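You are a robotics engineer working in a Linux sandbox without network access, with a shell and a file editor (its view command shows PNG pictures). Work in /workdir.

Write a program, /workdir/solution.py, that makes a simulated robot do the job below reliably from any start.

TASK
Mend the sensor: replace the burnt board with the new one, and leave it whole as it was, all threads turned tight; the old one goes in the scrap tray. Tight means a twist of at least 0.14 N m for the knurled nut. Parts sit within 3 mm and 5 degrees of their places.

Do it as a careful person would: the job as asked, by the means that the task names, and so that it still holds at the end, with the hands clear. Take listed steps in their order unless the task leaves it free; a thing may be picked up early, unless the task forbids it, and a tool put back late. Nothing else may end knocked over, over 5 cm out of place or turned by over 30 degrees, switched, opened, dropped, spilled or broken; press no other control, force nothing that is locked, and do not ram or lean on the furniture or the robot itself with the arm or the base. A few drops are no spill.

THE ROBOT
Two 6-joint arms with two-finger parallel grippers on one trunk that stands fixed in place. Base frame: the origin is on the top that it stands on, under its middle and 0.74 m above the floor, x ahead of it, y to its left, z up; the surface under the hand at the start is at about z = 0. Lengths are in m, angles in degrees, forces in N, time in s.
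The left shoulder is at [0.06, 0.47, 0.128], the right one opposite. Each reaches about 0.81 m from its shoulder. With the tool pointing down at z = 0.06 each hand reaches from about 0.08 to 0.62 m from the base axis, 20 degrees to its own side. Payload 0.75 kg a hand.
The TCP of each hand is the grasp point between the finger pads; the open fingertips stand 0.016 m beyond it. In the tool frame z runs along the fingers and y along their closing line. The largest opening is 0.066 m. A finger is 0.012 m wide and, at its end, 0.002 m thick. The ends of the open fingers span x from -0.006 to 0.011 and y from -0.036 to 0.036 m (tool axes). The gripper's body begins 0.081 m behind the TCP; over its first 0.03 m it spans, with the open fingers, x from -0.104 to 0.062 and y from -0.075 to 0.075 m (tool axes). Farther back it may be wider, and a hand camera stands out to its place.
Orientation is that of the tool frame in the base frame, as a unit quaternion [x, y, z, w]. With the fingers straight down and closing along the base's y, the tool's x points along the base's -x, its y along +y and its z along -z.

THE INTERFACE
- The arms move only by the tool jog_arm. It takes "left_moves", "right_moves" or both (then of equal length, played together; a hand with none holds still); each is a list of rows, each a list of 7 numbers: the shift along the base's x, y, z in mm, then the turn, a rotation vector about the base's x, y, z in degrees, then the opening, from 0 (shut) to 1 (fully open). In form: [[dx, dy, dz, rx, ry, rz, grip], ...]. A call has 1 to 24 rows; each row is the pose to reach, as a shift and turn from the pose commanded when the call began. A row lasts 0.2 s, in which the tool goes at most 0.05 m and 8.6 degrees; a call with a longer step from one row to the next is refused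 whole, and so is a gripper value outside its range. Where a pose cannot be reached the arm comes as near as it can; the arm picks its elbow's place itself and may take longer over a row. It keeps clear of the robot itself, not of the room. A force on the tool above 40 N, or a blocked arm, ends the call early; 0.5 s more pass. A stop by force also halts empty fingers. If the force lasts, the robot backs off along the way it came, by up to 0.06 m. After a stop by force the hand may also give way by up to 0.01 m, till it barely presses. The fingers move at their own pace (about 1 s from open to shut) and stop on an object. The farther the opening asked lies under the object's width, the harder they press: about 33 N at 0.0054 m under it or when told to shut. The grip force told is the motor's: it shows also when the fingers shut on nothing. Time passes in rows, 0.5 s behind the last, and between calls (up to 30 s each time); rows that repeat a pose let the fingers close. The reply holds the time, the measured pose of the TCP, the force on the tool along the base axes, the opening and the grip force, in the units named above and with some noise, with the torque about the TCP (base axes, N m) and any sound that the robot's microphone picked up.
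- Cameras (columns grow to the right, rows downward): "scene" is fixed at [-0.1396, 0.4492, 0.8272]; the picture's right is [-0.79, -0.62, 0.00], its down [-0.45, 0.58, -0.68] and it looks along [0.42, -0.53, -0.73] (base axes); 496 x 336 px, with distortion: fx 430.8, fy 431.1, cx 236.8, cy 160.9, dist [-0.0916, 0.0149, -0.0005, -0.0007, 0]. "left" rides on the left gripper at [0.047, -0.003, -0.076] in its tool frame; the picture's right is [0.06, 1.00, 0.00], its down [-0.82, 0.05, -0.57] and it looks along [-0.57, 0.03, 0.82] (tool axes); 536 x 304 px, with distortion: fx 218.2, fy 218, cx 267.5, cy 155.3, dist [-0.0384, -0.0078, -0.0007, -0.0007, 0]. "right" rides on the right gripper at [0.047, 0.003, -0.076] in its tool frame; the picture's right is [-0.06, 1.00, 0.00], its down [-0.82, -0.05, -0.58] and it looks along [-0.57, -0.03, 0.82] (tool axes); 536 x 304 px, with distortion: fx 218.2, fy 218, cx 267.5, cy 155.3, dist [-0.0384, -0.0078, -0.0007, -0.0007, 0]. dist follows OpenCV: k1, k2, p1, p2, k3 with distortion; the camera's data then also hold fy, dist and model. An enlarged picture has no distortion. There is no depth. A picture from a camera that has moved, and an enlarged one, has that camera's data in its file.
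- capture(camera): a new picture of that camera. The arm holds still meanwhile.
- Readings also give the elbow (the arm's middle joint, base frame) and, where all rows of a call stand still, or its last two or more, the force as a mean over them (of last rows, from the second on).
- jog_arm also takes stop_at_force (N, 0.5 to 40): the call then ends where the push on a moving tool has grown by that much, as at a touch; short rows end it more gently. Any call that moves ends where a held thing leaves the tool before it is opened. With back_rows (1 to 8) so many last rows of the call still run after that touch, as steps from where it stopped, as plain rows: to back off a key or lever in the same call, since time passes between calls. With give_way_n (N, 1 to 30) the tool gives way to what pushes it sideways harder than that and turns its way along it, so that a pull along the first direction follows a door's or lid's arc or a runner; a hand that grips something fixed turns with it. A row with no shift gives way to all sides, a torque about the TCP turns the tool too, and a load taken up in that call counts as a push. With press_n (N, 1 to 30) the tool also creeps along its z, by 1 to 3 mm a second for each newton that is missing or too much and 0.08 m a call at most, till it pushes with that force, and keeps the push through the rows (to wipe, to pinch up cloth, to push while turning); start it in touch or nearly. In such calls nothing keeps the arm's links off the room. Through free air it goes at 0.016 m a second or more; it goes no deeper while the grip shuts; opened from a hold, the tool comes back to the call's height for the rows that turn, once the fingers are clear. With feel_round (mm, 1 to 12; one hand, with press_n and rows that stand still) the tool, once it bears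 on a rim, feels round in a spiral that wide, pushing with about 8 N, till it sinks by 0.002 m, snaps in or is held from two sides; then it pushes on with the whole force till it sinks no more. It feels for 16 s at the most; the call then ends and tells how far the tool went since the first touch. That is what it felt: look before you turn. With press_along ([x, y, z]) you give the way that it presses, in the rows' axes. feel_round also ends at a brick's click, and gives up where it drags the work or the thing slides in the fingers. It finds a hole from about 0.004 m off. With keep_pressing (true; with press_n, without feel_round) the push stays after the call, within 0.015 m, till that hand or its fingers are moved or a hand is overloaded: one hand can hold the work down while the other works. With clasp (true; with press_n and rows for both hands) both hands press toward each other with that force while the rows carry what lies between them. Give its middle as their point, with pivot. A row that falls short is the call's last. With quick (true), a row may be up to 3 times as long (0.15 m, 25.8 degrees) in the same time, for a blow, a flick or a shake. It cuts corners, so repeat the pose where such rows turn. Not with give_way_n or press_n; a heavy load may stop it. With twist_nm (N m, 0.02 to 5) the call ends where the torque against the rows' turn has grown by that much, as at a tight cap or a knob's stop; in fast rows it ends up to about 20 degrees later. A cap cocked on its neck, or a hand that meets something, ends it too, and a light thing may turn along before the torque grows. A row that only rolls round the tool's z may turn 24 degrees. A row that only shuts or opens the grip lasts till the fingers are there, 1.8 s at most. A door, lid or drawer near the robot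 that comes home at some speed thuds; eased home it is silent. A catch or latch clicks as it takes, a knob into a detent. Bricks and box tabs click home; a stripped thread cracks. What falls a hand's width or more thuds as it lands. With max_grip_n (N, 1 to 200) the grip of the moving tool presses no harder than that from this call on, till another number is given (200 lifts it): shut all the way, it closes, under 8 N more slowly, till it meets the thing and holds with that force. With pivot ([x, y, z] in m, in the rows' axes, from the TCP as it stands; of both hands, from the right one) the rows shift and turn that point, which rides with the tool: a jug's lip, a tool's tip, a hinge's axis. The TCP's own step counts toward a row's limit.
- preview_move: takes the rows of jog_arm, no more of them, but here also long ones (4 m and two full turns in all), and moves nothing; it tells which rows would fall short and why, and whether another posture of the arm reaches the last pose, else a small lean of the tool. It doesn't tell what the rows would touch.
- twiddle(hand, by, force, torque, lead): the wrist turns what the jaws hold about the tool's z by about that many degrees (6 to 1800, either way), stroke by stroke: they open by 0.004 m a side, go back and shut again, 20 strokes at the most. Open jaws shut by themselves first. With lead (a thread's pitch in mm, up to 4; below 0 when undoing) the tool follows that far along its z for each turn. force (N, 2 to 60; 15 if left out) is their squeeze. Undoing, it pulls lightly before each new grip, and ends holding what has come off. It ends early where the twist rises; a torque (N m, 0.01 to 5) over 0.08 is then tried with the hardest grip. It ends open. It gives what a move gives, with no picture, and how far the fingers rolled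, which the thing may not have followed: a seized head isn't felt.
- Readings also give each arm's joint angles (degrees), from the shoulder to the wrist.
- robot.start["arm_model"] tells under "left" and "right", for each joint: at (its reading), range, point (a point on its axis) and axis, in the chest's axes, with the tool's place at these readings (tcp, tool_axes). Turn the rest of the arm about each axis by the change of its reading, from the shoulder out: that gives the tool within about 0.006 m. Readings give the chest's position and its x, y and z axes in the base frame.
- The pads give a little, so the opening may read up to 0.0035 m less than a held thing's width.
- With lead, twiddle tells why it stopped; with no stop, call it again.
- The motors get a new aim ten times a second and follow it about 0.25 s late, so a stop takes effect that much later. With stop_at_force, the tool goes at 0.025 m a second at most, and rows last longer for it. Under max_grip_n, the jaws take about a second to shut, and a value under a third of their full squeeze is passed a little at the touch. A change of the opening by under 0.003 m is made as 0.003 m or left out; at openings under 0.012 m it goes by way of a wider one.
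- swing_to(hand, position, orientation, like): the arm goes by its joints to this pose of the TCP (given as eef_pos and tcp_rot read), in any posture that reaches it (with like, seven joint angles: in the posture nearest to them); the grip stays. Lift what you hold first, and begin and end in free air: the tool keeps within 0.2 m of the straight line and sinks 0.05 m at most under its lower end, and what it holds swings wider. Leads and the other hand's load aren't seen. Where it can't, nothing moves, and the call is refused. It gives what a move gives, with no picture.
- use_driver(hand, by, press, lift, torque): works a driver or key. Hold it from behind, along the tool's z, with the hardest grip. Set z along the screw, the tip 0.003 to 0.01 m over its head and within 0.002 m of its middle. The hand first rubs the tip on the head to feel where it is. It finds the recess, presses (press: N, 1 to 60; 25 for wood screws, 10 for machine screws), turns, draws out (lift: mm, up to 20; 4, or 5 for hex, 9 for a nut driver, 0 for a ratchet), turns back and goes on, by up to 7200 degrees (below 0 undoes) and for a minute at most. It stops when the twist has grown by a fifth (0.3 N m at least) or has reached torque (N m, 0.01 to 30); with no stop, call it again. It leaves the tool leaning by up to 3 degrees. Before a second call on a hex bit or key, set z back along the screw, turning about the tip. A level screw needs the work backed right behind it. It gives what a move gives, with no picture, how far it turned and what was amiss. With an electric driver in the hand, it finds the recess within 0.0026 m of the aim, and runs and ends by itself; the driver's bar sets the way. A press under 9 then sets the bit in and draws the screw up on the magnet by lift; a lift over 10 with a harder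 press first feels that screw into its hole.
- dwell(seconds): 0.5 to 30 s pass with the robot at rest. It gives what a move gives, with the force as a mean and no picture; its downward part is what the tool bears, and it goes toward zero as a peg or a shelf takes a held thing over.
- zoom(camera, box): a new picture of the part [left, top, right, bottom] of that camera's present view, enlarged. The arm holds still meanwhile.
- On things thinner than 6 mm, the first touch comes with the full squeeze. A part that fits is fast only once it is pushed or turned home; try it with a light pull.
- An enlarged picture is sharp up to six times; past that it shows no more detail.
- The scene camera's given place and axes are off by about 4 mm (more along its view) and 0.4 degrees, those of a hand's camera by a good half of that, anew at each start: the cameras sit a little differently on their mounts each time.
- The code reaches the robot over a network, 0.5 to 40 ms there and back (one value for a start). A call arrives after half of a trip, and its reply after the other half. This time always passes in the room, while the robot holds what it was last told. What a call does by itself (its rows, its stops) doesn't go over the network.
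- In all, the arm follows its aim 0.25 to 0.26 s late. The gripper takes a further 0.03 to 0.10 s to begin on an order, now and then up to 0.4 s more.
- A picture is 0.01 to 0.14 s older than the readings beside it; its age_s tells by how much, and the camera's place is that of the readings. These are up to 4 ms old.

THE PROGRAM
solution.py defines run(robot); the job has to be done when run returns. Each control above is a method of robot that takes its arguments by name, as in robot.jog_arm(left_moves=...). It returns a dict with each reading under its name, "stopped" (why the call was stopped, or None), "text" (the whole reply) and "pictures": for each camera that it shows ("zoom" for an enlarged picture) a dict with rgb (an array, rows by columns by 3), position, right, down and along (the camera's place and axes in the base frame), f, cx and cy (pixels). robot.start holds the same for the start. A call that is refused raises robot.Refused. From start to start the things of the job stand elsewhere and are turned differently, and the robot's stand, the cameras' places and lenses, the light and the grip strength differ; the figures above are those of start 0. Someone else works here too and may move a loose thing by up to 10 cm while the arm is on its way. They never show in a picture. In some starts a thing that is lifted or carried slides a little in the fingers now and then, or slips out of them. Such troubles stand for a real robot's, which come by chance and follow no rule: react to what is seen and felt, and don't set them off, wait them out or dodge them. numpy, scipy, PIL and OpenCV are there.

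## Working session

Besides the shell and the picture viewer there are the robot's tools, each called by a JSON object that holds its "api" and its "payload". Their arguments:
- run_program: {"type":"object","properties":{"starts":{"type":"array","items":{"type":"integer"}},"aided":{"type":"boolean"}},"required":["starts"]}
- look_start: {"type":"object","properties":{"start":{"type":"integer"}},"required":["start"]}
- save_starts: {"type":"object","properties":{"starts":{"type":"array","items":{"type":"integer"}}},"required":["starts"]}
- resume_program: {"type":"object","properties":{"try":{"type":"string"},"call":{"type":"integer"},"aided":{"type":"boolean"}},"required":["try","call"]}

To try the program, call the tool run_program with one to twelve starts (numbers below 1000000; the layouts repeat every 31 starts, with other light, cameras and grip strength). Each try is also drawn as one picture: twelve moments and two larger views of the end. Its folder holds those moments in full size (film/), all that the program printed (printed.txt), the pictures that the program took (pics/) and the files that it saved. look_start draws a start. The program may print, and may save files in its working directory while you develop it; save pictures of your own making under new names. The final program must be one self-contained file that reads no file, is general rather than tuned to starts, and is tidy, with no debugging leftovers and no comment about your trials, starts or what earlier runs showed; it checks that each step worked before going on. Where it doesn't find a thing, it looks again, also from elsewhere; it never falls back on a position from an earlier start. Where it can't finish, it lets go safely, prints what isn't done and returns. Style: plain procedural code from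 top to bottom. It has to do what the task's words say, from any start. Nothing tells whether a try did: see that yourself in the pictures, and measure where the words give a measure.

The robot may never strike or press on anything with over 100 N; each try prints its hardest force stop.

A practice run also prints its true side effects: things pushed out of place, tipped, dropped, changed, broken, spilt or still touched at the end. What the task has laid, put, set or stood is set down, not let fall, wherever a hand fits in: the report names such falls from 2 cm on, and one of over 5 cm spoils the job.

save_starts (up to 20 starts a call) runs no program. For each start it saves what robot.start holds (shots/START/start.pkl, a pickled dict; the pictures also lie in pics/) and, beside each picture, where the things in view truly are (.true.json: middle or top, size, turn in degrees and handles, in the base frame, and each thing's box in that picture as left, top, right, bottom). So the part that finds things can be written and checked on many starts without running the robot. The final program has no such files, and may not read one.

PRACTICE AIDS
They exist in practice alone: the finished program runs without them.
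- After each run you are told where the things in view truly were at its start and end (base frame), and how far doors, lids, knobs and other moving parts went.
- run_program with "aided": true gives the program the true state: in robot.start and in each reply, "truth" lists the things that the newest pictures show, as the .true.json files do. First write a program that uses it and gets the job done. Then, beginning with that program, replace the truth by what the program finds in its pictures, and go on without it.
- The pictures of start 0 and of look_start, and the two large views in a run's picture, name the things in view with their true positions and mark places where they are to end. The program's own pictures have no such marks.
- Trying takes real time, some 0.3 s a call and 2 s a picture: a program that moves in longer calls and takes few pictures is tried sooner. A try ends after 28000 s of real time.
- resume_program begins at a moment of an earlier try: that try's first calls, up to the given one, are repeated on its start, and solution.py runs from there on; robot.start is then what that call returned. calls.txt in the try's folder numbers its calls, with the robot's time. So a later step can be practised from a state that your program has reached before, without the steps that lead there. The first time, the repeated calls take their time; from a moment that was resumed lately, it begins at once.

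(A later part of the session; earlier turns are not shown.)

```bash
cd /workdir && cat src/10_geometry.py src/20_arm.py
```

```text
"""Mends the gel touch sensor with two soft arms and their hand cameras.

The two knurled nuts and the four cover parts come off the studs and are laid on bare table. The burnt board
goes into the scrap tray, the new board and the cover go back on, and the nuts are turned tight.

Things are found by fitting their edges to pictures, and each arm learns the errors of its own readings from
such fits. Poses are 4 x 4 matrices in the base frame; lengths are in mm and angles in degrees.
"""
import cv2
import numpy as np
from numpy.linalg import inv, norm
from scipy import ndimage
from scipy.optimize import least_squares
from scipy.spatial.transform import Rotation


class Trouble(Exception):
    """A step that could not be brought about."""


class Slip(Trouble):
    """The held thing has left the fingers."""


# ---------------------------------------------------------------- poses

def pose(shift=(0, 0, 0), turn=(0, 0, 0)):
    T = np.eye(4)
    T[:3, :3] = Rotation.from_rotvec(np.array(turn, float), degrees=True).as_matrix()
    T[:3, 3] = shift
    return T


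def frame(axes, metres):
    """The pose with these three axes and this origin."""
    u, _, v = np.linalg.svd(np.array(axes, float).T)
    T = pose(np.array(metres) * 1000)
    T[:3, :3] = u @ v
    return T


def flat(x, y, z=0, yaw=0):
    return pose((x, y, z), (0, 0, yaw))


def turn_of(T):
    return Rotation.from_matrix(T[:3, :3]).as_rotvec(degrees=True)


def yaw_of(T):
    return np.degrees(np.arctan2(T[1, 0], T[0, 0]))


def tilt_of(T):
    return np.degrees(np.arccos(np.clip(T[2, 2], -1, 1)))


def levelled(T, z=None):
    return flat(T[0, 3], T[1, 3], T[2, 3] if z is None else z, yaw_of(T))


def raised(T, dz):
    return pose((0, 0, dz)) @ T


def gap(A, B):
    """Shift and turn that lead from pose A to pose B, in the common axes."""
    return np.r_[B[:3, 3] - A[:3, 3], turn_of(B @ inv(A))]


def apply(T, points):
    return np.asarray(points, float) @ T[:3, :3].T + T[:3, 3]


def wrap(angle, period=360):
    return (angle + period / 2) % period - period / 2


def box_distance(x, y, a, b, r=0):
    """Signed distance from a rectangle with half sides a and b and corner radius r."""
    u, v = abs(x) - a + r, abs(y) - b + r
    return np.hypot(np.maximum(u, 0), np.maximum(v, 0)) + np.minimum(np.maximum(u, v), 0) - r


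# ---------------------------------------------------------------- the arms

JOINTS = [0, 1, 3, 4, 5, 6]
SHOULDER = np.array([0, 1, 0, 0, 0, 0])
MARGINS = np.array([3, 3, 22, 3, 4, 3])  # kept from the ends of the joints' ranges
FRICTION = np.array([0.11, 0.65, 0.41, 0.16, 0.18, 0.17])  # how far a moving joint trails its order
YIELD = 0.0126  # degrees by which shoulder and elbow give, for each newton and each mm a degree of lever
OPENING = 66.0
TIP = 16.0  # from the TCP to the fingertips
DOWN = pose(turn=(180, 0, 0))


def new_arm(robot, side):
    start = robot.start
    model = start["arm_model"][side]
    chest = frame(start["chest axes"], start["chest position"])
    axes = np.array(model["axis"])[JOINTS] @ chest[:3, :3].T
    arm = dict(robot=robot, side=side, at=np.array(model["at"])[JOINTS],
               limits=np.array(model["range"])[JOINTS], axes=axes / norm(axes, axis=1)[:, None],
               points=apply(chest, np.array(model["point"])[JOINTS] * 1000),
               home=chest @ frame(model["tool_axes"], model["tcp"]), lens=start["pictures"][side],
               table=np.median(start["pictures"][side]["rgb"], (0, 1)), offset=np.zeros(6), opening=OPENING,
               views=[], held=None, resting=False, aligned=False, surveys=0)
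    read(arm, start)
    T = forward(arm, arm["q"])[0]
    arm["mount"] = inv(T) @ given_camera(arm["lens"])
    arm["order"] = solve(arm, flat(*T[:3, 3], 90 * round(yaw_of(T) / 90)) @ DOWN, arm["q"])
    arm["sag"] = arm["mean sag"] = arm["order"] - arm["q"]
    return arm


def forward(arm, q):
    """Tool pose and Jacobian at joint angles q."""
    T, points, axes = np.eye(4), [], []
    for point, axis, angle in zip(arm["points"], arm["axes"], np.radians(q - arm["at"])):
        points.append(T[:3, :3] @ point + T[:3, 3])
        axes.append(T[:3, :3] @ axis)
        step = np.eye(4)
        step[:3, :3] = cv2.Rodrigues(axis * angle)[0]
        step[:3, 3] = point - step[:3, :3] @ point
        T = T @ step
    T = T @ arm["home"]
    return T, np.vstack([np.radians(np.cross(axes, T[:3, 3] - np.array(points))).T, np.array(axes).T])


def solve(arm, goal, q):
    for _ in range(25):
        T, J = forward(arm, q)
        miss = gap(T, goal)
        if norm(miss) < 0.005:
            return q
        step = np.linalg.solve(J.T @ J + 1e-4 * np.eye(6), J.T @ miss)
        q = q + step * min(1, 15 / abs(step).max())
    return None


def joints_for(arm, goal):
    """The joint readings at which the tool truly has this pose; None if it is out of reach."""
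    q = arm["at"].copy()
    out = goal[:2, 3] - arm["points"][0, :2]
    was = arm["home"][:2, 3] - arm["points"][0, :2]
    swing = wrap(np.degrees(np.arctan2(out[1], out[0]) - np.arctan2(was[1], was[0])))
    q[0] += swing * np.sign(arm["axes"][0, 2])
    q[5] += wrap(yaw_of(goal) - yaw_of(arm["home"]) - swing) * np.sign(arm["axes"][5, 2])
    q = solve(arm, goal, q)
    if q is None:
        return None
    q = q - arm["offset"]
    q[5] = wrap(q[5])
    return q if np.all((q > arm["limits"][:, 0] + MARGINS) & (q < arm["limits"][:, 1] - MARGINS)) else None


def read(arm, reply):
    """Takes over a reply's readings; joint angles and TCP pose together are finer than either."""
    side = arm["side"]
    q = np.array(reply[side + "_joint angles"])[JOINTS]
    T, J = forward(arm, q)
    told = frame(Rotation.from_quat(reply[side + "_tcp_rot"]).as_matrix().T, reply[side + "_eef_pos"])
    arm["q"] = q + np.linalg.solve(J.T @ J + 4 * np.eye(6), J.T @ gap(T, told))
    arm["width"] = reply[side + "_grip_width"] * 1000
    arm["force"] = np.array(reply[side + "_wrist_force"])
    arm["reply"] = reply


def tool(arm):
    return forward(arm, arm["q"] + arm["offset"])[0]


def camera(arm):
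    return tool(arm) @ arm["mount"]


def slack(arm):
    """How far the order to each joint leads it; within FRICTION, the joint stays where it is."""
    return arm["order"] - arm["sag"] - arm["q"]


def play(arm, orders, opening=None, **options):
    """Gives the joints these orders in turn, as rows of jog_arm. Returns why it was stopped, if so."""
    opening = arm["opening"] = arm["opening"] if opening is None else opening
    path, last = [], arm["order"]
    for order in orders:
        change = gap(forward(arm, last)[0], forward(arm, order)[0])
        rolling = not np.any((order - last)[:5])
        count = int(abs(order - last)[5] / 23.5 if rolling else max(norm(change[:3]) / 45, norm(change[3:]) / 8)) + 1
        path += [last + (order - last) * (k + 1) / count for k in range(count)]
        last = order
    for first in range(0, len(path), 24):
        begin = forward(arm, arm["order"])[0]
        rows = [[*gap(begin, forward(arm, order)[0]).tolist(), opening / OPENING] for order in path[first:first + 24]]
        read(arm, arm["robot"].jog_arm(**{arm["side"] + "_moves": rows}, **options))
        stopped, held = arm["reply"]["stopped"], arm["held"]
        arm["order"] = path[first + len(rows) - 1]
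        if stopped or "out of reach" in arm["reply"]["text"]:
            stopped = stopped or ("out of reach" if abs(slack(arm)).max() > 5 else None)
            arm["order"] = arm["q"] + arm["mean sag"]
        if held and arm["width"] < held["width"] - 5:
            arm["held"] = None
            raise Slip("the %s slipped from the fingers" % held["name"])
        if stopped:
            return stopped
    return None


def learn_sag(arm, before):
    """After a move through free air, each joint that moved trails its order by its friction."""
    moved = arm["q"] - before
    lead = np.where(abs(moved) > 0.4, np.sign(moved) * FRICTION, np.clip(slack(arm), -1.5 * FRICTION, 1.5 * FRICTION))
    arm["sag"] = np.where((np.arange(6) < 3) | (abs(moved) > 1) | (abs(slack(arm)) > 0.5),
                          arm["order"] - arm["q"] - lead, arm["sag"])
    arm["mean sag"] = 0.9 * arm["mean sag"] + 0.1 * arm["sag"]


def go(arm, goal, step=35.0, opening=None, free=True, **options):
    """Takes the tool along a straight line to the goal, by so many mm a row, leading each joint by its friction."""
    begin, end = arm["q"], joints_for(arm, goal)
    if end is None:
        raise Trouble("a place is out of the %s arm's reach" % arm["side"])
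    origin = tool(arm)
    way = goal[:3, 3] - origin[:3, 3]
    swing = max(norm(turn_of(goal @ inv(origin))), abs(end - begin)[5] - abs(end - begin)[0])
    count = int(1.15 * max(norm(way) / step, swing / min(6.5, step / 3))) + 1
    path = [begin]
    for share in np.arange(1, count + 1) / count:
        share -= 0.15 * np.sin(2 * np.pi * share) / (2 * np.pi)
        q = begin + share * (end - begin) + arm["offset"]
        T = forward(arm, q)[0]
        T[:3, 3] = origin[:3, 3] + share * way
        straight = solve(arm, T, q)
        path.append((q if straight is None else straight) - arm["offset"])
    lead, orders = np.clip(slack(arm), -FRICTION, FRICTION), []
    for k in range(count):
        lead = np.where(abs(path[k + 1] - path[k]) > 0.03 / count, np.sign(path[k + 1] - path[k]) * FRICTION, lead)
        orders += [q + arm["sag"] + lead for q in (path[k:k + 2] if k == 0 and step < 20 else path[k + 1:k + 2])]
    stopped = play(arm, orders, opening, **options)
    if free and not stopped:
        learn_sag(arm, path[max(0, count - 3)] if count > 3 else begin)
    return stopped


def settle(arm, goal, within=0.5, height=1.0, lean=0.8, tries=12):
    """Creeps to the goal, leaving the finest part to the wrist. Tells whether it got there."""
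    scale = np.array([within, within, height, lean, lean, within])
    for attempt in range(tries + 1):
        T, J = forward(arm, arm["q"] + arm["offset"])
        miss = gap(T, goal) / scale
        there = max(norm(miss[:2]), abs(miss[2]), norm(miss[3:5]), abs(miss[5])) < 1
        if there or attempt == tries:
            return there
        J = J / scale[:, None]
        used = np.ones(6, bool)
        for _ in range(2):
            move = np.linalg.solve((J * used).T @ (J * used) + np.diag([8, 8, 8, 1, 1, 1]), (J * used).T @ miss)
            used = abs(move) > 0.05
        way, before = np.where(abs(move) > 0.03, np.sign(move), 0), arm["q"]
        if play(arm, [arm["order"] + move + way * np.maximum(0.8 * FRICTION - way * slack(arm), 0)]):
            return False
        learn_sag(arm, before)


def swung_up(arm, goal, height):
    """The pose at this height over the goal from which the shoulder alone brings the tool there."""
    q = solve(arm, goal, arm["q"] + arm["offset"])
    if q is None:
        raise Trouble("a place is out of the %s arm's reach" % arm["side"])
    return forward(arm, q + SHOULDER * height / forward(arm, q)[1][2, 1])[0]


def swing_down(arm, level):
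    """Lowers the tool by the shoulder alone: its way then doesn't depend on when the other joints break loose."""
    sink = -forward(arm, arm["q"])[1][2, 1]
    begin = arm["order"] + SHOULDER * (np.sign(sink) * FRICTION - slack(arm))
    for _ in range(2):
        depth = tool(arm)[2, 3] - level
        if depth > 2:
            play(arm, [begin + SHOULDER * share * depth / sink for share in np.linspace(0, 1, 5)])
            begin = arm["order"]


def relax(arm):
    """Takes the strain off the joints, so that they don't creep."""
    play(arm, [arm["q"] + arm["sag"]])


def bear_down(arm, force):
    """Has shoulder and elbow press the tool down with about this force beyond their friction."""
    lever = -forward(arm, arm["q"])[1][2] * (0, 1, 1, 0, 0, 0)
    play(arm, [arm["q"] + arm["sag"] + np.sign(lever) * FRICTION + YIELD * force * lever])


def set_fingers(arm, opening, **options):
    play(arm, [arm["order"]] * 2, opening, **options)


def wrist(arm, q=None):
    """The wrist's roll; above zero is anticlockwise seen from above."""
    return (arm["q"] if q is None else q)[5] * np.sign(arm["axes"][5, 2])


def with_wrist(arm, goal, angle):
    """The goal, turned about the tool's axis so that the wrist has this roll."""
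    reachable = [(turn, q) for turn in (0, 90) for q in [joints_for(arm, goal @ flat(0, 0, 0, turn))] if q is not None]
    if not reachable:
        raise Trouble("a place is out of the %s arm's reach" % arm["side"])
    return goal @ flat(0, 0, 0, reachable[0][0] + wrist(arm, reachable[0][1]) - angle)


def roll(arm, angle, opening, step=23.0, **options):
    """Sets the fingers, then rolls the wrist alone by this angle."""
    count = int(abs(angle) / step) + 1
    change = np.array([0, 0, 0, 0, 0, angle * np.sign(arm["axes"][5, 2])])
    return play(arm, [arm["order"] + change * k / count for k in range(count + 1)], opening, **options)
```

```bash
cd /workdir && sed -n 150,330p runs/042_start937/log.txt
```

```text
[253 327]    rec 0.91 n93 (-0.0 0.0 0.0 0.0 -0.0 0.0) tilt 1.3
[253 327]  watch far nut True 73.3 (327.3 29.1 -0.7 88.3) [(327, 28, 0, -91.0, 0)] [0, 71]
[255 329]   settle True (0.4 -0.3 -0.9 -0.5 0.2 -0.2)
[256 330]   shut far nut (327.8 -9.8 92.5) F(8.1 -14.5 -0.1) Tz0.01 w17.4 
[259 332]    rec 0.85 n372 (0.8 -3.0 3.9 -1.1 -1.1 0.2) tilt 1.6
[259 332]    rec 0.97 n92 (-0.0 0.1 -0.8 -0.0 0.0 0.0) tilt 1.6
[259 332]  watch far nut True 72.5 (328.8 28.3 2.5 88.5) [(327, 28, 0, -91.0, 0)] [0, 71]
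[264 336]   settle True (-0.1 -0.1 0.7 -0.9 -0.2 -0.1)
[265 337]   shut far nut (327.2 -9.6 97.6) F(-5.0 11.0 -0.4) Tz-0.03 w17.4 
[267 342]   roll 330 wr164 sl0.5 (326.8 -9.8 98.0) F(1.7 -3.4 5.4) Tz-0.01 w17.4 
[269 344]   go z91 (-1.1 3.1 -4.9 0.9 0.4 -0.5) F(-4.6 9.2 -13.6) Tz-0.02 w17.4 
[270 346]   go z94 (-2.0 4.6 -6.2 1.3 0.8 -0.4) F(-3.1 8.1 -13.0) Tz-0.01 w17.4 
[271 346]    rec 0.87 n261 (3.5 2.0 1.2 -0.5 1.4 -1.4) tilt 1.4
[272 347]   go z104 (-1.4 4.3 -11.7 1.7 0.7 -0.2) F(-7.8 15.5 -12.0) Tz0.01 w17.4 
[272 347]  pulled True
[273 348]   go z105 (-1.2 2.2 -9.9 1.0 0.6 0.0) F(-6.9 12.0 -12.2) Tz-0.01 w17.4 
[276 356]   go z47 (-13.2 -10.2 29.6 -2.8 -0.9 -2.1) F(-7.7 8.8 24.6) Tz-0.03 w18.3 
[277 356]    rec 0.73 n64 (1.2 -0.1 1.6 -0.2 -1.2 0.0) tilt 1.8
[277 356]   grasp True (1.2 -0.1 -20.9 -0.2 -1.2 0.0) [(329, 151, 0, -113.0, 0), (216, 90, 72, -89.0, 0)] [(254, 93, 0, -176.0, 0)]
[278 358]   go z17 (-12.7 -11.7 51.8 -2.7 -0.8 -2.2) F(0.7 -1.2 0.8) Tz0.02 w17.7 stopped in row 5 (left hand): the force on the tool passed its limit at 40 N (the readings
[279 359]   go z3 (-12.7 -11.8 65.2 -2.8 -1.0 -2.2) F(0.8 -1.7 -0.1) Tz0.03 w17.4 stopped in row 4 (left hand): the force on the tool passed its limit at 49 N (the readings
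[279 359] PRINT Trying again: the far nut met something where it was to be set down
[281 362]   go z105 (9.7 6.9 -24.2 2.4 0.7 1.6) F(-0.8 2.3 -16.3) Tz0.00 w17.7 
[281 362]  spot far nut (260.0 210.0 142.6)
[282 363]   go z105 (6.4 5.2 -17.4 1.5 0.7 0.6) F(-4.9 8.3 -13.4) Tz0.00 w18.0 
[283 365]   go z105 (2.6 1.3 -9.3 1.5 0.5 -0.8) F(6.8 -9.8 -13.6) Tz-0.07 w17.7 
[284 366]   go z45 (1.2 1.9 22.7 -0.8 -1.0 0.6) F(-1.6 2.3 -2.6) Tz-0.02 w17.4 stopped in row 2 (left hand): the force on the tool passed its limit at 47 N (the readings
[284 366] PRINT Trying again: the left arm was stopped on its way
[286 369]   go z105 (-1.0 2.2 -4.8 1.0 0.4 -0.0) F(2.8 -3.7 -21.8) Tz-0.01 w17.4 
[286 369]  spot far nut (260.0 210.0 142.6)
[287 370] PRINT Trying again: the far nut slipped from the fingers
[290 374]   go z105 (2.5 -3.4 15.3 -1.5 -1.8 0.1) F(1.2 -1.4 -5.0) Tz0.03 w9.9 
[292 376]    rec 0.00 n676 (0.0 0.1 0.0 0.0 0.0 -0.0) tilt 0.0
[292 376]    rec 0.05 n704 (-43.6 27.4 10.8 -0.5 1.6 -8.2) tilt 1.6
[308 393]    cand [('0.45', '(254.9 197.8)')]
[308 393]    cand [('0.39', '(271.4 174.4)')]
[310 404]   go z132 (-7.6 7.4 -1.9 0.0 0.1 -0.1) F(3.6 -5.2 0.1) Tz0.03 w65.7 
[311 404]    rec 0.80 n675 (10.1 -1.4 -0.5 -0.1 -0.4 -2.1) tilt 0.4
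[311 404]    rec 0.72 n701 (10.2 -1.4 -0.5 -0.1 -0.5 -2.1) tilt 0.5
[313 405]    rec 0.78 n671 (0.3 0.1 0.0 -0.1 -0.3 0.1) tilt 0.3
[313 405]    rec 0.71 n706 (-1.3 0.2 -0.9 0.4 0.4 -0.0) tilt 0.6
[317 408]    rec 0.87 n350 (0.5 -0.5 0.4 0.2 -0.4 0.1) tilt 0.4
[317 408]    rec 0.21 n95 (0.0 0.1 -4.1 -0.0 -0.0 0.0) tilt 0.4
[317 408]    rec 0.16 n94 (1.8 0.3 -1.0 -0.0 0.0 0.0) tilt 0.4
[317 408]  watch far nut False 0.0 (251.3 206.9 -0.3 120.4) [(250, 206, 0, 121.0, 0)] [0, 72]
[317 408]  located left sensor (251.3 206.9 -0.3 120.4) [(250, 206, 0, 121.0, 0)] {} 5
[320 410]    rec 0.52 n126 (-17.9 3.7 -3.4) yaw 22 tipped 90
[320 410]  askew far nut None [(333, 152, 0, -99.0, 0), (231, 239, 72, -41.0, 0)]
[322 412]    cand [('3.06', '(-2.2 -15.6)'), ('0.33', '(480.3 95.2)'), ('0.30', '(323.1 391.8)')]
[336 427]    cand [('0.35', '(286.8 427.3)'), ('0.33', '(237.4 442.9)')]
[336 427]    cand [('0.35', '(486.0 31.3)')]
[336 427]    cand [('0.44', '(494.0 27.7)'), ('0.35', '(461.3 63.8)'), ('0.33', '(469.9 109.5)'), ('0.33', '(472.0 108.2)')]
[336 427]    cand [('0.31', '(478.0 116.6)'), ('0.31', '(467.6 66.9)')]
[336 427]    cand [('0.32', '(286.9 428.4)')]
[336 427]    cand [('0.91', '(231.1 240.1)'), ('0.53', '(322.3 163.3)'), ('0.39', '(296.3 189.3)'), ('0.38', '(406.3 144.4)'), ('0.34', '(307.6 177.5)')]
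[336 427]    cand [('0.76', '(231.2 242.3)'), ('0.47', '(321.3 271.9)'), ('0.45', '(321.9 277.6)'), ('0.42', '(320.8 266.0)')]
[336 427]    cand [('0.95', '(230.6 241.6)'), ('0.50', '(327.7 165.3)'), ('0.50', '(331.3 158.5)'), ('0.38', '(324.0 171.7)')]
[336 427]    cand [('1.07', '(230.0 240.5)'), ('0.72', '(328.6 157.8)'), ('0.50', '(315.1 173.6)'), ('0.49', '(322.3 165.5)')]
[336 427]    cand [('1.10', '(231.1 240.1)'), ('0.48', '(326.7 157.0)'), ('0.36', '(318.2 161.9)'), ('0.31', '(317.6 279.4)')]
[336 427]    cand [('0.83', '(232.1 240.2)')]
[336 427]    cand [('0.75', '(232.9 240.5)'), ('0.32', '(315.9 267.5)'), ('0.32', '(310.8 259.2)'), ('0.32', '(316.1 277.7)')]
[339 438]    rec 0.95 n94 (0.2 -0.4 -0.1) yaw -180 tipped 0
[341 439]    rec 1.06 n95 (0.6 -0.4 -0.3) yaw -180 tipped 0
[341 439]  askew far nut (231.8 239.4 71.3 0.0 0.0) [(333, 152, 0, -99.0, 0), (231, 239, 72, -41.0, 0)]
[341 439]  located left far nut (231.8 239.4 71.3 -180.0) [(333, 152, 0, -99.0, 0), (231, 239, 72, -41.0, 0)]  5
[342 439]  spot far nut (300.0 100.0 123.0)
[342 439]   down (233.0 237.8 90.3) open 42
[345 443]   settle True (0.5 -0.1 2.4 -0.4 -0.5 0.1)
[346 444]   go z74 (0.7 -1.0 0.8 -0.5 -0.4 0.1) F(0.8 -0.1 2.9) Tz0.01 w41.8 
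[347 445]   settle True (0.0 -0.3 -0.9 -0.3 -0.2 0.0)
[349 447]   shut far nut (232.6 237.7 89.5) F(1.9 -1.6 -0.2) Tz0.04 w18.3 
[350 449]   go z90 (-1.5 1.8 -5.7 0.7 0.6 -0.2) F(2.4 -3.9 -18.1) Tz-0.06 w17.7 
[351 450]   go z105 (-2.1 2.9 -6.9 0.9 0.7 0.2) F(2.8 -2.8 -19.0) Tz0.00 w17.7 
[352 451]   go z105 (4.3 2.6 8.7 -0.3 -0.4 0.4) F(-6.0 12.1 1.8) Tz0.03 w17.7 
[353 452]   go z42 (4.2 1.9 61.9 -1.0 -1.2 0.4) F(-4.9 5.8 -9.6) Tz0.03 w17.4 stopped in row 3 (left hand): the force on the tool passed its limit at 40 N (the readings
[353 452] PRINT Trying again: the left arm was stopped on its way
[355 454]   go z109 (-1.2 -3.0 -1.5 -0.2 -0.1 -0.3) F(-5.1 7.4 -16.0) Tz-0.03 w17.4 
[355 454]  spot far nut (300.0 100.0 123.0)
[356 455]   go z42 (4.6 -5.4 56.9 -2.8 -2.4 -0.2) F(-2.2 3.7 -1.2) Tz-0.03 w14.6 stopped in row 3 (left hand): the force on the tool passed its limit at 45 N (the readings
[356 455] PRINT Trying again: the left arm was stopped on its way
[358 457]   go z105 (-2.8 -0.6 -5.3 0.3 0.1 -0.2) F(-5.1 8.5 -15.3) Tz-0.01 w14.3 
[358 457]  spot far nut (300.0 100.0 123.0)
[359 458]   go z42 (1.4 -5.3 57.1 -2.9 -2.5 -0.7) F(-1.7 2.7 -1.5) Tz-0.02 w14.3 stopped in row 3 (left hand): the force on the tool passed its limit at 46 N (the readings
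[359 458] PRINT Trying again: the left arm was stopped on its way
[361 460]   go z105 (-0.3 -0.1 -5.5 0.1 -0.0 0.1) F(-3.8 7.7 -14.8) Tz0.00 w14.3 
[361 460]  spot far nut (300.0 100.0 123.0)
[362 462]   go z42 (1.0 -4.6 56.9 -3.4 -2.9 -1.1) F(-2.4 3.9 -2.2) Tz-0.04 w14.3 stopped in row 3 (left hand): the force on the tool passed its limit at 46 N (the readings
[362 462] PRINT Trying again: the left arm was stopped on its way
[362 462] Traceback (most recent call last):
  File "solution.py", line 1795, in mend
    try: _mend(job)
         ~~~~~^^^^^
  File "solution.py", line 1652, in mend
    persist(job, advance, name, "table")
    ~~~~~~~^^^^^^^^^^^^^^^^^^^^^^^^^^^^^
  File "solution.py", line 1774, in persist
    _persist(job,step,name,*d)
    ~~~~~~~~^^^^^^^^^^^^^^^^^^
  File "solution.py", line 1612, in persist
    raise Trouble("too many mishaps with the %s" % name)
<run_path>.Trouble: too many mishaps with the far nut

[362 462] PRINT Stopped: too many mishaps with the far nut. Not done: the new board is not on the sensor; the near nut is not on the sensor; the far nut is not on the sensor; the burnt board is not in the scrap tray.
[364 464]   go z105 (-2.5 -0.2 -5.5 0.4 0.1 -0.2) F(-5.3 9.2 -15.9) Tz-0.01 w14.3 
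[364 464]  spot far nut (300.0 100.0 123.0)
[365 465]   go z42 (-1.7 -5.1 56.8 -3.5 -2.8 -1.1) F(-0.7 0.2 1.5) Tz-0.03 w14.3 stopped in row 3 (left hand): the force on the tool passed its limit at 60 N (the readings
[365 465] PRINT In clearing the hands: the left arm was stopped on its way
[367 467]   go z105 (-1.5 -0.3 -5.3 0.6 0.3 -0.2) F(-5.5 9.6 -15.8) Tz-0.01 w14.3 
[367 467]  spot far nut (300.0 100.0 123.0)
[368 468]   go z42 (-3.3 -6.3 57.4 -3.1 -2.6 -1.4) F(-1.9 2.3 -2.7) Tz0.00 w14.3 stopped in row 3 (left hand): the force on the tool passed its limit at 59 N (the readings
[368 468] PRINT In clearing the hands: the left arm was stopped on its way
[370 470]   go z105 (-1.2 -0.1 -5.2 0.3 -0.0 -0.0) F(-4.6 8.4 -14.9) Tz0.03 w14.3 
[370 470]  spot far nut (300.0 100.0 123.0)
[371 471]   go z42 (-3.4 -7.1 57.7 -3.6 -3.0 -1.6) F(-2.0 3.7 -4.7) Tz-0.02 w14.3 stopped in row 3 (left hand): the force on the tool passed its limit at 59 N (the readings
[371 471] PRINT In clearing the hands: the left arm was stopped on its way
[371 471] END
```

```bash
cd /workdir && cat src/50_moves.py
```

```text
# ---------------------------------------------------------------- getting about

CLEAR = 105.0  # fingertips at this height pass over the sensor, also with a load
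REACH = 540.0  # from a shoulder, with the fingers down
STATIONS = [(250, 150), (300, 90), (230, 280)]  # where the hands look round, each on its own side


def hand_at(P, x=0.0, y=0.0, z=0.0):
    """The tool's pose with its fingertips at this point of the frame P."""
    return P @ flat(x, y, z + TIP) @ DOWN


def to_shoulder(arm, T):
    return arm["points"][0, :2] - T[:2, 3]


def reaches(arm, T):
    return norm(to_shoulder(arm, T)) <= REACH


def radial(arm, T):
    """The level frame at T whose x points to the arm's shoulder."""
    x, y = to_shoulder(arm, T)
    return flat(*T[:3, 3], np.degrees(np.arctan2(y, x)))


def facing(arm, T):
    """T or T turned by half a turn: the one that suits the wrist and keeps the gripper's body off the trunk."""
    def merit(U):
        return U[:3, 0] @ radial(arm, U)[:3, 0] + min(0, norm(apply(U, (-100, 0, 0))[:2]) - 85) / 15

    return max((T, T @ flat(0, 0, 0, 180)), key=merit)


def off_trunk(T):
    """Tells whether the gripper keeps clear of the robot's trunk at this pose."""
    out = norm(T[:2, 3])
    return out > 94 + 16 * abs(T[:2, 1] @ T[:2, 3]) / out


def within_reach(arm, goal):
    """The goal, drawn toward the shoulder and turned a little if need be."""
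    for back in range(0, 200, 10):
        for turn in (0, 20, -20):
            T = pose(back * radial(arm, goal)[:3, 0]) @ goal @ flat(0, 0, 0, turn)
            if off_trunk(T) and joints_for(arm, T) is not None:
                return T
    raise Trouble("a place is out of the %s arm's reach" % arm["side"])


def travel(arm, goal, opening=None):
    """Goes to the goal; unless that is close by, at a height that clears everything."""
    here = tool(arm)
    way = gap(here, goal)
    stations = [(goal, opening)]
    if norm(way[:2]) > 45 or abs(way[5]) > 15:
        stations = [(within_reach(arm, raised(T, CLEAR + TIP - T[2, 3])), fingers)
                    for T, fingers in ((here, None), (goal, opening)) if T[2, 3] < CLEAR + TIP - 6] + stations
    for station, fingers in stations:
        if go(arm, station, opening=fingers):
            raise Trouble("the %s arm was stopped on its way" % arm["side"])


def rest(arm):
    if not arm["resting"]:
        travel(arm, with_wrist(arm, hand_at(flat(300, 1.02 * arm["points"][0, 1]), z=265), 0), OPENING)
        arm["resting"] = True


def use(job, arm):
    """Makes this the working arm, with the other one out of its way."""
    for other in job["arms"]:
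        if other is not arm:
            rest(other)
    arm["resting"] = False
    job["arm"] = arm
    return arm


def arm_for(job, *names):
    """The arm that reaches the first of these things and, if one does, the others too; gauged on first use."""
    def cost(arm):
        far = [norm(to_shoulder(arm, job["places"][name])) for name in names if name in job["places"]]
        return max(far[0], REACH), max(far) > REACH, max(far) - 40 * (arm is job["arm"])

    arm = use(job, min(job["arms"], key=cost))
    if not arm["views"]:
        learn_arm(job, arm, names[0])
    return arm


# ---------------------------------------------------------------- looking

def forms(job, name):
    """What the thing may look like: the sensor with and without the part that is in doubt."""
    if name != "sensor":
        return [KINDS[name]]
    doubt = job["doubt"]
    return [sensor_kind(job["on"])] + ([sensor_kind({**job["on"], doubt: KINDS[doubt]["seat"]})] if doubt else [])


def seat_of(job, name):
    """The pose of a part or nut on the sensor."""
    return job["places"]["sensor"] @ flat(KINDS[name]["x"], 0, job["on"].get(name, KINDS[name]["seat"]))


def in_tray(job, P):
    return np.all(abs(apply(inv(job["places"]["scrap tray"]), P[:3, 3])[:2]) < (40, 28))


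def ground(job, name, P):
    """The height of what the thing stands on at P."""
    return TRAY_FLOOR if name != "scrap tray" and in_tray(job, P) else 0.0


def lies_flat(job, name, P):
    return tilt_of(P) < 5 and abs(P[2, 3] - ground(job, name, P)) < 6


def look_round(job, arm, x, y, count=6):
    """Whole pictures to all sides from high above this place."""
    station = within_reach(arm, hand_at(radial(arm, flat(np.clip(x, 220, 330), y)), z=255))
    travel(arm, with_wrist(arm, station, 180 / count - 180), OPENING)
    pictures = []
    for turn in [0] + [360 / count] * (count - 1):
        roll(arm, turn, OPENING)
        arm["aligned"] = arm["aligned"] or find_mount(arm)
        pictures.append(overview(job, arm))
    return pictures


def clashes(job, points, but):
    """Tells whether any of the points lies in the table, the sensor or a part, but for the named ones."""
    others = [(job["places"]["sensor"], KINDS["base"])]
    for part in PARTS:
        if part not in but and (part in job["on"] or part in job["places"]):
            others.append((seat_of(job, part) if part in job["on"] else job["places"][part], KINDS[part]))
    for T, thing in others:
        x, y, z = apply(inv(T), points).T
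        if np.any((box_distance(x, y, *thing["half"]) < 0) & (z < thing["top"])):
            return True
    return points[:, 2].min() < -3


def fits_in(job, name, P):
    (a, b), thick = KINDS[name]["half"], KINDS[name]["top"]
    points = [(i * a, j * b, thick / 2) for i in (-0.85, -0.4, 0, 0.4, 0.85) for j in (-0.7, 0, 0.7)]
    return not clashes(job, apply(P, points), [name] if name in NUTS else [name] + NUTS)


def room_for_fingers(job, T, opening, name):
    points = [(x, side * (opening / 2 + 2 + 0.45 * up), TIP - up) for x in (-5, 12) for side in (1, -1) for up in (0, 8, 15)]
    return not clashes(job, apply(T, points), [name])


def may_lean(job, name, P):
    """Tells whether a part at P is off the table, or so near another thing that it may lean on that."""
    if name not in PARTS:
        return False
    rim = outline(*np.add(KINDS[name]["half"], 4), 10, 6)[0]
    return not lies_flat(job, name, P) or clashes(job, apply(P, np.c_[rim, np.full(len(rim), 4)]), [name])


def distinct(job, name, found, least):
    """The best of these (score, pose) that lie apart, each turned the way nearest to the thing's last pose."""
    places, (apart, count) = [], (15, 5) if name in NUTS else (45, 3)
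    for score, P in sorted(found, key=lambda c: -c[0]):
        if score > least and P[0, 3] < 450 and norm(P[:2, 3]) > 75 and all(norm(gap(P, Q)[:2]) > apart for Q in places):
            turned = abs(wrap(yaw_of(P) - yaw_of(job["places"].get(name, P)))) > 90
            places.append(P @ flat(0, 0, 0, 180 * turned))
    return places[:count]


def best_places(job, name, pictures):
    """The likeliest places of the thing on the table in these pictures."""
    others = [other for other in job["places"] if other not in (name, "scrap tray", *job["on"])]

    def vacant(P):
        apart = all(norm(gap(P, job["places"][other])[:2]) > (35 if other == "sensor" else 15) for other in others)
        return apart and (name not in NUTS or fits_in(job, name, P))

    found = [c for picture in pictures for form in forms(job, name) for c in candidates(picture, form, None, vacant)]
    return distinct(job, name, found, 0.36 if name in NUTS else 0.44)


def next_station(arm):
    x, y = STATIONS[arm["surveys"] % len(STATIONS)]
    arm["surveys"] += 1
    return x, y * np.sign(arm["points"][0, 1])


def survey(job, names):
    """Looks round with both hands, each time from other stations, and notes where the named things seem to be."""
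    pictures = [picture for arm in job["arms"] for picture in look_round(job, use(job, arm), *next_station(arm), 4)]
    for name in names:
        for P in best_places(job, name, pictures)[:1]:
            job["places"][name] = P


def map_table(job, arm, x, y):
    for picture in look_round(job, arm, x, y):
        chart(job, picture)


def examine(job, arm, name, P, spread):
    """An enlarged picture of the thing near P, and the best fit of it."""
    shapes = NUT_FORMS if name in NUTS else forms(job, name)
    picture = take(arm, corners(P, shapes[0], 6 + 2 * spread[0]))
    return picture, best_fit(picture, [P], shapes, spread)


def confirm(job, arm, name, P, close):
    """Looks at the thing from above, then from close by. Returns its pose and form, or None."""
    thing, floor, rough = forms(job, name)[0], ground(job, name, P), not arm["views"]
    P, top = levelled(P, floor), box_of(thing)[2]
    views = [(32, max(top + 50, 110), (7, 7, 7, 3, 3, 3) if rough else (6, 6, 2.5, 1.2, 1.2, 4), np.inf),
             (20, max(top + 14, 50), (1.5, 1.5, 1.5, 0.8, 0.8, 1), 4)]
    least = 0.42 if name in NUTS else 0.5
    for back, height, spread, leeway in views[:1 + close]:
        view = within_reach(arm, hand_at(radial(arm, P) if name in NUTS else facing(arm, P), back, 0, height))
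        if name in PARTS and not all(room_for_fingers(job, view, OPENING + spare, name) for spare in (-10, 10)):
            view = raised(view, CLEAR - height)
        travel(arm, view, OPENING)
        found = examine(job, arm, name, P, spread)[1]
        if (found["score"] < least or tilt_of(found["pose"]) > (11 if rough else 5)
                or abs(found["pose"][2, 3] - floor) > (25 if rough else 6) or norm(gap(P, stood(found))[:2]) > leeway):
            return None
        P, least = stood(found), max(least, 0.75 * min(found["score"], 0.9))
    return P, found["form"]


def confirm_askew(job, arm, name, P):
    """Likewise for a part that has fallen onto something, and may lie high or lean; two views have to agree."""
    thing, lean = KINDS[name], 0.2 if name in NUTS else 1
    for back, height, spread in ((40, 140, (5, 5, 7, 5 * lean, 5 * lean, 4)), (0, CLEAR, (2, 2, 3, 3 * lean, 3 * lean, 1.5))):
        frame_ = radial(arm, P) if name in NUTS else facing(arm, levelled(P))
        travel(arm, within_reach(arm, hand_at(frame_, back, 0, max(height - P[2, 3], height - 55))), OPENING)
        picture = take(arm, corners(P, thing, 16))
        tried = [P] + [levelled(P, z) @ pose(turn=(*turn, 0)) for z, *turn in ASKEW[:3] if back and name not in NUTS]
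        found = best_fit(picture, tried, FALLEN[name], spread)
        change, P = norm(gap(P, found["pose"])[:3 if name in NUTS else 6]), found["pose"]
        if found["score"] < 0.6 or not fits_in(job, name, P):
            return None
    if change > 8 or tilt_of(P) > 48 or likeness(picture, found["seen"][None], thing)[0] < 0.7:
        return None
    return P if tilt_of(P) > 4 and name not in NUTS else stood(found), found["form"]


def view_stud(job, arm, name, rise=2):
    """A picture from close above a nut's stud, and the sensor as it shows there."""
    picture = take(arm, corners(seat_of(job, name), NUT, 0))
    return picture, fit(picture, job["places"]["sensor"], sensor_kind(job["on"]), (2.5, 2.5, rise, 0.8, 0.8, 2))


def watch_nut(job, arm, name):
    """From close above, notes anew where the sensor stands and how high the nut is.
    If the nut is seen, returns the line of sight to the middle of its top."""
    picture, found = view_stud(job, arm, name)
    if found["score"] < 0.55 or tilt_of(found["pose"]) > 4:
        raise Trouble("the sensor no longer stands where it did")
    stud = found["pose"] @ flat(KINDS[name]["x"], 0)
    job["places"]["sensor"] = stood(found, (KINDS[name]["x"], 0, STUD_TOP))
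    nut = fit(picture, stud @ flat(0, 0, job["on"].get(name, NUT_SEAT + 3)), NUT, (0.15, 0.15, 2.5, 0.1, 0.1, 1))
    if nut["score"] < 0.65:  # a loose nut has play on its stud
        nut = max(nut, fit(picture, stud @ flat(0, 0, NUT_LOOSE), NUT, (0.9, 0.9, 1, 0.5, 0.5, 1)),
                  key=lambda found: found["score"])
    height = (inv(stud) @ nut["pose"])[2, 3]
    if nut["score"] < 0.5 or not NUT_SEAT - 4 < height < NUT_LOOSE + 4:
        return None
    job["on"][name], eye = height, picture["pose"][:3, 3]
    return eye, apply(nut["pose"], (0, 0, NUT["top"])) - eye


def settle_doubt(job, arm):
    """From above the sensor, makes out whether the part in doubt is on it."""
    name, seat = job["doubt"], seat_of(job, job["doubt"])
    if name in NUTS:
        travel(arm, hand_at(levelled(pose(seat[:3, 3]) @ flat(0, 0, 0, yaw_of(tool(arm))), 0), z=96))
        watch_nut(job, arm, name)
    else:
        picture, sensor = examine(job, arm, "sensor", job["places"]["sensor"], (1.5, 1.5, 1.5, 1.5, 1.5, 1))
        found = match(picture, sensor["pose"] @ flat(0, 0, KINDS[name]["seat"]), KINDS[name]["shape"], [0.4] * 6)
        beneath, itself = (likeness(picture, sensor["seen"][None], form)[0] for form in forms(job, "sensor"))
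        if found["score"] > 0.54 and itself > beneath - 0.4:
            job["on"][name] = KINDS[name]["seat"]
    job["doubt"] = None


def guesses(job, arm, name):
    """Places to look for the thing: where it was, then round about, then all round, and last on top of things."""
    last = job["places"][name]
    yield last
    travel(arm, within_reach(arm, hand_at(radial(arm, levelled(last, 0)), 70, 0, 200)), OPENING)
    pictures = [overview(job, arm)]
    yield from best_places(job, name, pictures)
    pictures += look_round(job, arm, *last[:2, 3])
    yield from best_places(job, name, pictures[1:])
    if name in PARTS:
        found = [candidates(picture, FALLEN[name][0], last, lambda P: fits_in(job, name, P)) for picture in pictures]
        yield from distinct(job, name, sum(found, []), 0.33)


def locate(job, arm, name, close=True):
    """Finds the thing afresh; failing that, looks from everywhere for the next try. The hand stays above it."""
    for guess in guesses(job, arm, name):
        if norm(to_shoulder(arm, guess)) > REACH + 25:
            continue
        askew = may_lean(job, name, guess)
        result = confirm_askew(job, arm, name, guess) if askew else confirm(job, arm, name, guess, close)
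        if result:
            job["places"][name], job["form"][name] = result
            job["seen by"][name] = arm["side"]
            if name == "sensor" and job["doubt"]:
                settle_doubt(job, arm)
            return job["places"][name]
    survey(job, [name])
    raise Trouble("the %s is not where it was" % name)


def learn_arm(job, arm, name):
    """Finds the offsets of the arm's joints from several views of one thing."""
    P = locate(job, arm, name, close=False)
    low = 0.7 * (STUD_TOP - box_of(forms(job, name)[0])[2])
    spread = (5, 5, 7, 3, 3, 3)
    for turn, lean, back, height in ((0, 0, 35, 125), (0, 0, 45, 185), (40, 0, 45, 135), (-40, 0, 45, 135),
                                     (0, -20, 25, 135), (0, 0, 25, 108)):
        view = facing(arm, P) @ flat(0, 0, 0, turn) @ flat(back, 0, height - low + TIP) @ pose(turn=(0, lean, 0)) @ DOWN
        go(arm, within_reach(arm, view))
        picture, found = examine(job, arm, name, P, spread)
        if found["score"] > 0.5:
            P, spread = levelled(calibrate(arm, picture, found), 0), (3, 3, 3, 1.5, 1.5, 1.5)
    if len(arm["views"]) < 4:
        arm["views"], arm["offset"] = [], np.zeros(6)
        raise Trouble("the %s arm could not get its bearings" % arm["side"])
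    job["places"][name], job["seen by"][name] = P, None


def glance(job, arm, name):
    """Past the held thing, from one side or the other, makes sure that the sensor or tray stands where it was seen."""
    P, thing = job["places"][name], forms(job, name)[0]
    views = [hand_at(facing(arm, P), 20, y, CLEAR + 10) for y in (100, -100)]
    for view in sorted(views, key=lambda T: abs(T[0, 3] - 240)):
        if 110 < view[0, 3] < 390:
            travel(arm, within_reach(arm, view))
            found = fit(take(arm, corners(P, thing, 10)), P, thing, (2, 2, 1.5, 0.8, 0.8, 1.5))
            if found["score"] > 0.52 and norm(gap(P, stood(found))[:2]) < (4.5 if name == "sensor" else 12):
                return
    raise Trouble("the %s no longer stands where it did" % name)


def free_spot(job, arms, name, roomy=False):
    """A place for the thing on bare table, near the sensor but not by the trunk, that these arms can reach.
    A roomy one also has room for a hand that leans there."""
    taken = np.full(GRID.shape[:2], 999.0)
    for other, P in job["places"].items():
        if other != name and other not in job["on"]:
            local = apply(inv(P), GRID)
            half = (72, 52) if other == "sensor" else KINDS[other]["half"]
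            taken = np.minimum(taken, box_distance(local[..., 0], local[..., 1], *half))
    blots = ndimage.label(~job["bare"], np.ones((3, 3)))[0]
    strange = ((blots > 0) & (np.bincount(blots.ravel())[blots] > 6) & (taken > 20)) | (norm(GRID, axis=-1) < 60)
    open_ = 5 * ndimage.distance_transform_edt(~np.pad(strange, 1, constant_values=True))[1:-1, 1:-1]
    regions = ndimage.label(open_ > 22)[0]
    open_ = open_ * (regions == np.bincount(regions[regions > 0]).argmax())
    room = np.minimum(open_, taken)

    def at(values, points):
        return ndimage.map_coordinates(values, ((points - GRID[0, 0, :2]) / 5).T[::-1], order=1)

    cells = GRID[::2, ::2, :2].reshape(-1, 2)
    nearest, farthest = (280, REACH - 55) if roomy else (230, REACH - (8 if len(arms) > 1 else 30))
    for arm in arms:
        far = norm(cells - arm["points"][0, :2], axis=1)
        cells = cells[(far > nearest) & (far < farthest) & (cells[:, 0] >= 90)]
    detour = norm(cells - job["places"]["sensor"][:2, 3], axis=1) + 3 * np.maximum(0, 200 - norm(cells, axis=1))
    for other in job["arms"]:  # the strip where one hand can pass a board to the other is kept free
        if len(arms) == 1 and other is not arms[0] and not reaches(other, job["places"]["sensor"]):
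            detour += 4 * np.maximum(0, REACH + 50 - norm(cells - other["points"][0, :2], axis=1))
    toward = arms[0]["points"][0, :2] - cells
    length, width = (45, 70) if roomy else (0, 42) if name in NUTS else (27, 52)
    best = (np.inf, None)
    for turn in (-60, -40, -20, 20, 40, 60) if roomy else range(-60, 61, 15):
        yaws = np.arctan2(toward[:, 1], toward[:, 0]) + np.radians(turn)
        along = np.c_[np.cos(yaws), np.sin(yaws)]
        lack = np.maximum(width - np.min([at(room, cells + k * length * along) for k in (-1, 0, 1)], 0), 0)
        for x, y, need in [(0, 50, 30), (0, -50, 30), (-55, 0, 62), (55, 0, 55)][:2 + len(arms)]:  # the gripper's body
            lack = np.maximum(lack, 0.7 * (need - at(open_, cells + x * along + y * along[:, ::-1] * (-1, 1))))
        cost = detour + 0.7 * abs(turn) + 25 * lack
        k = cost.argmin()
        if cost[k] < best[0] and lack[k] < 18:
            best = (cost[k], flat(*cells[k], 0, np.degrees(yaws[k])))
    if best[1] is None:
        if not arms[0]["held"]:
            map_table(job, arms[0], *next_station(arms[0]))
        raise Trouble("there is no room on the table for the %s" % name)
    return best[1]
```

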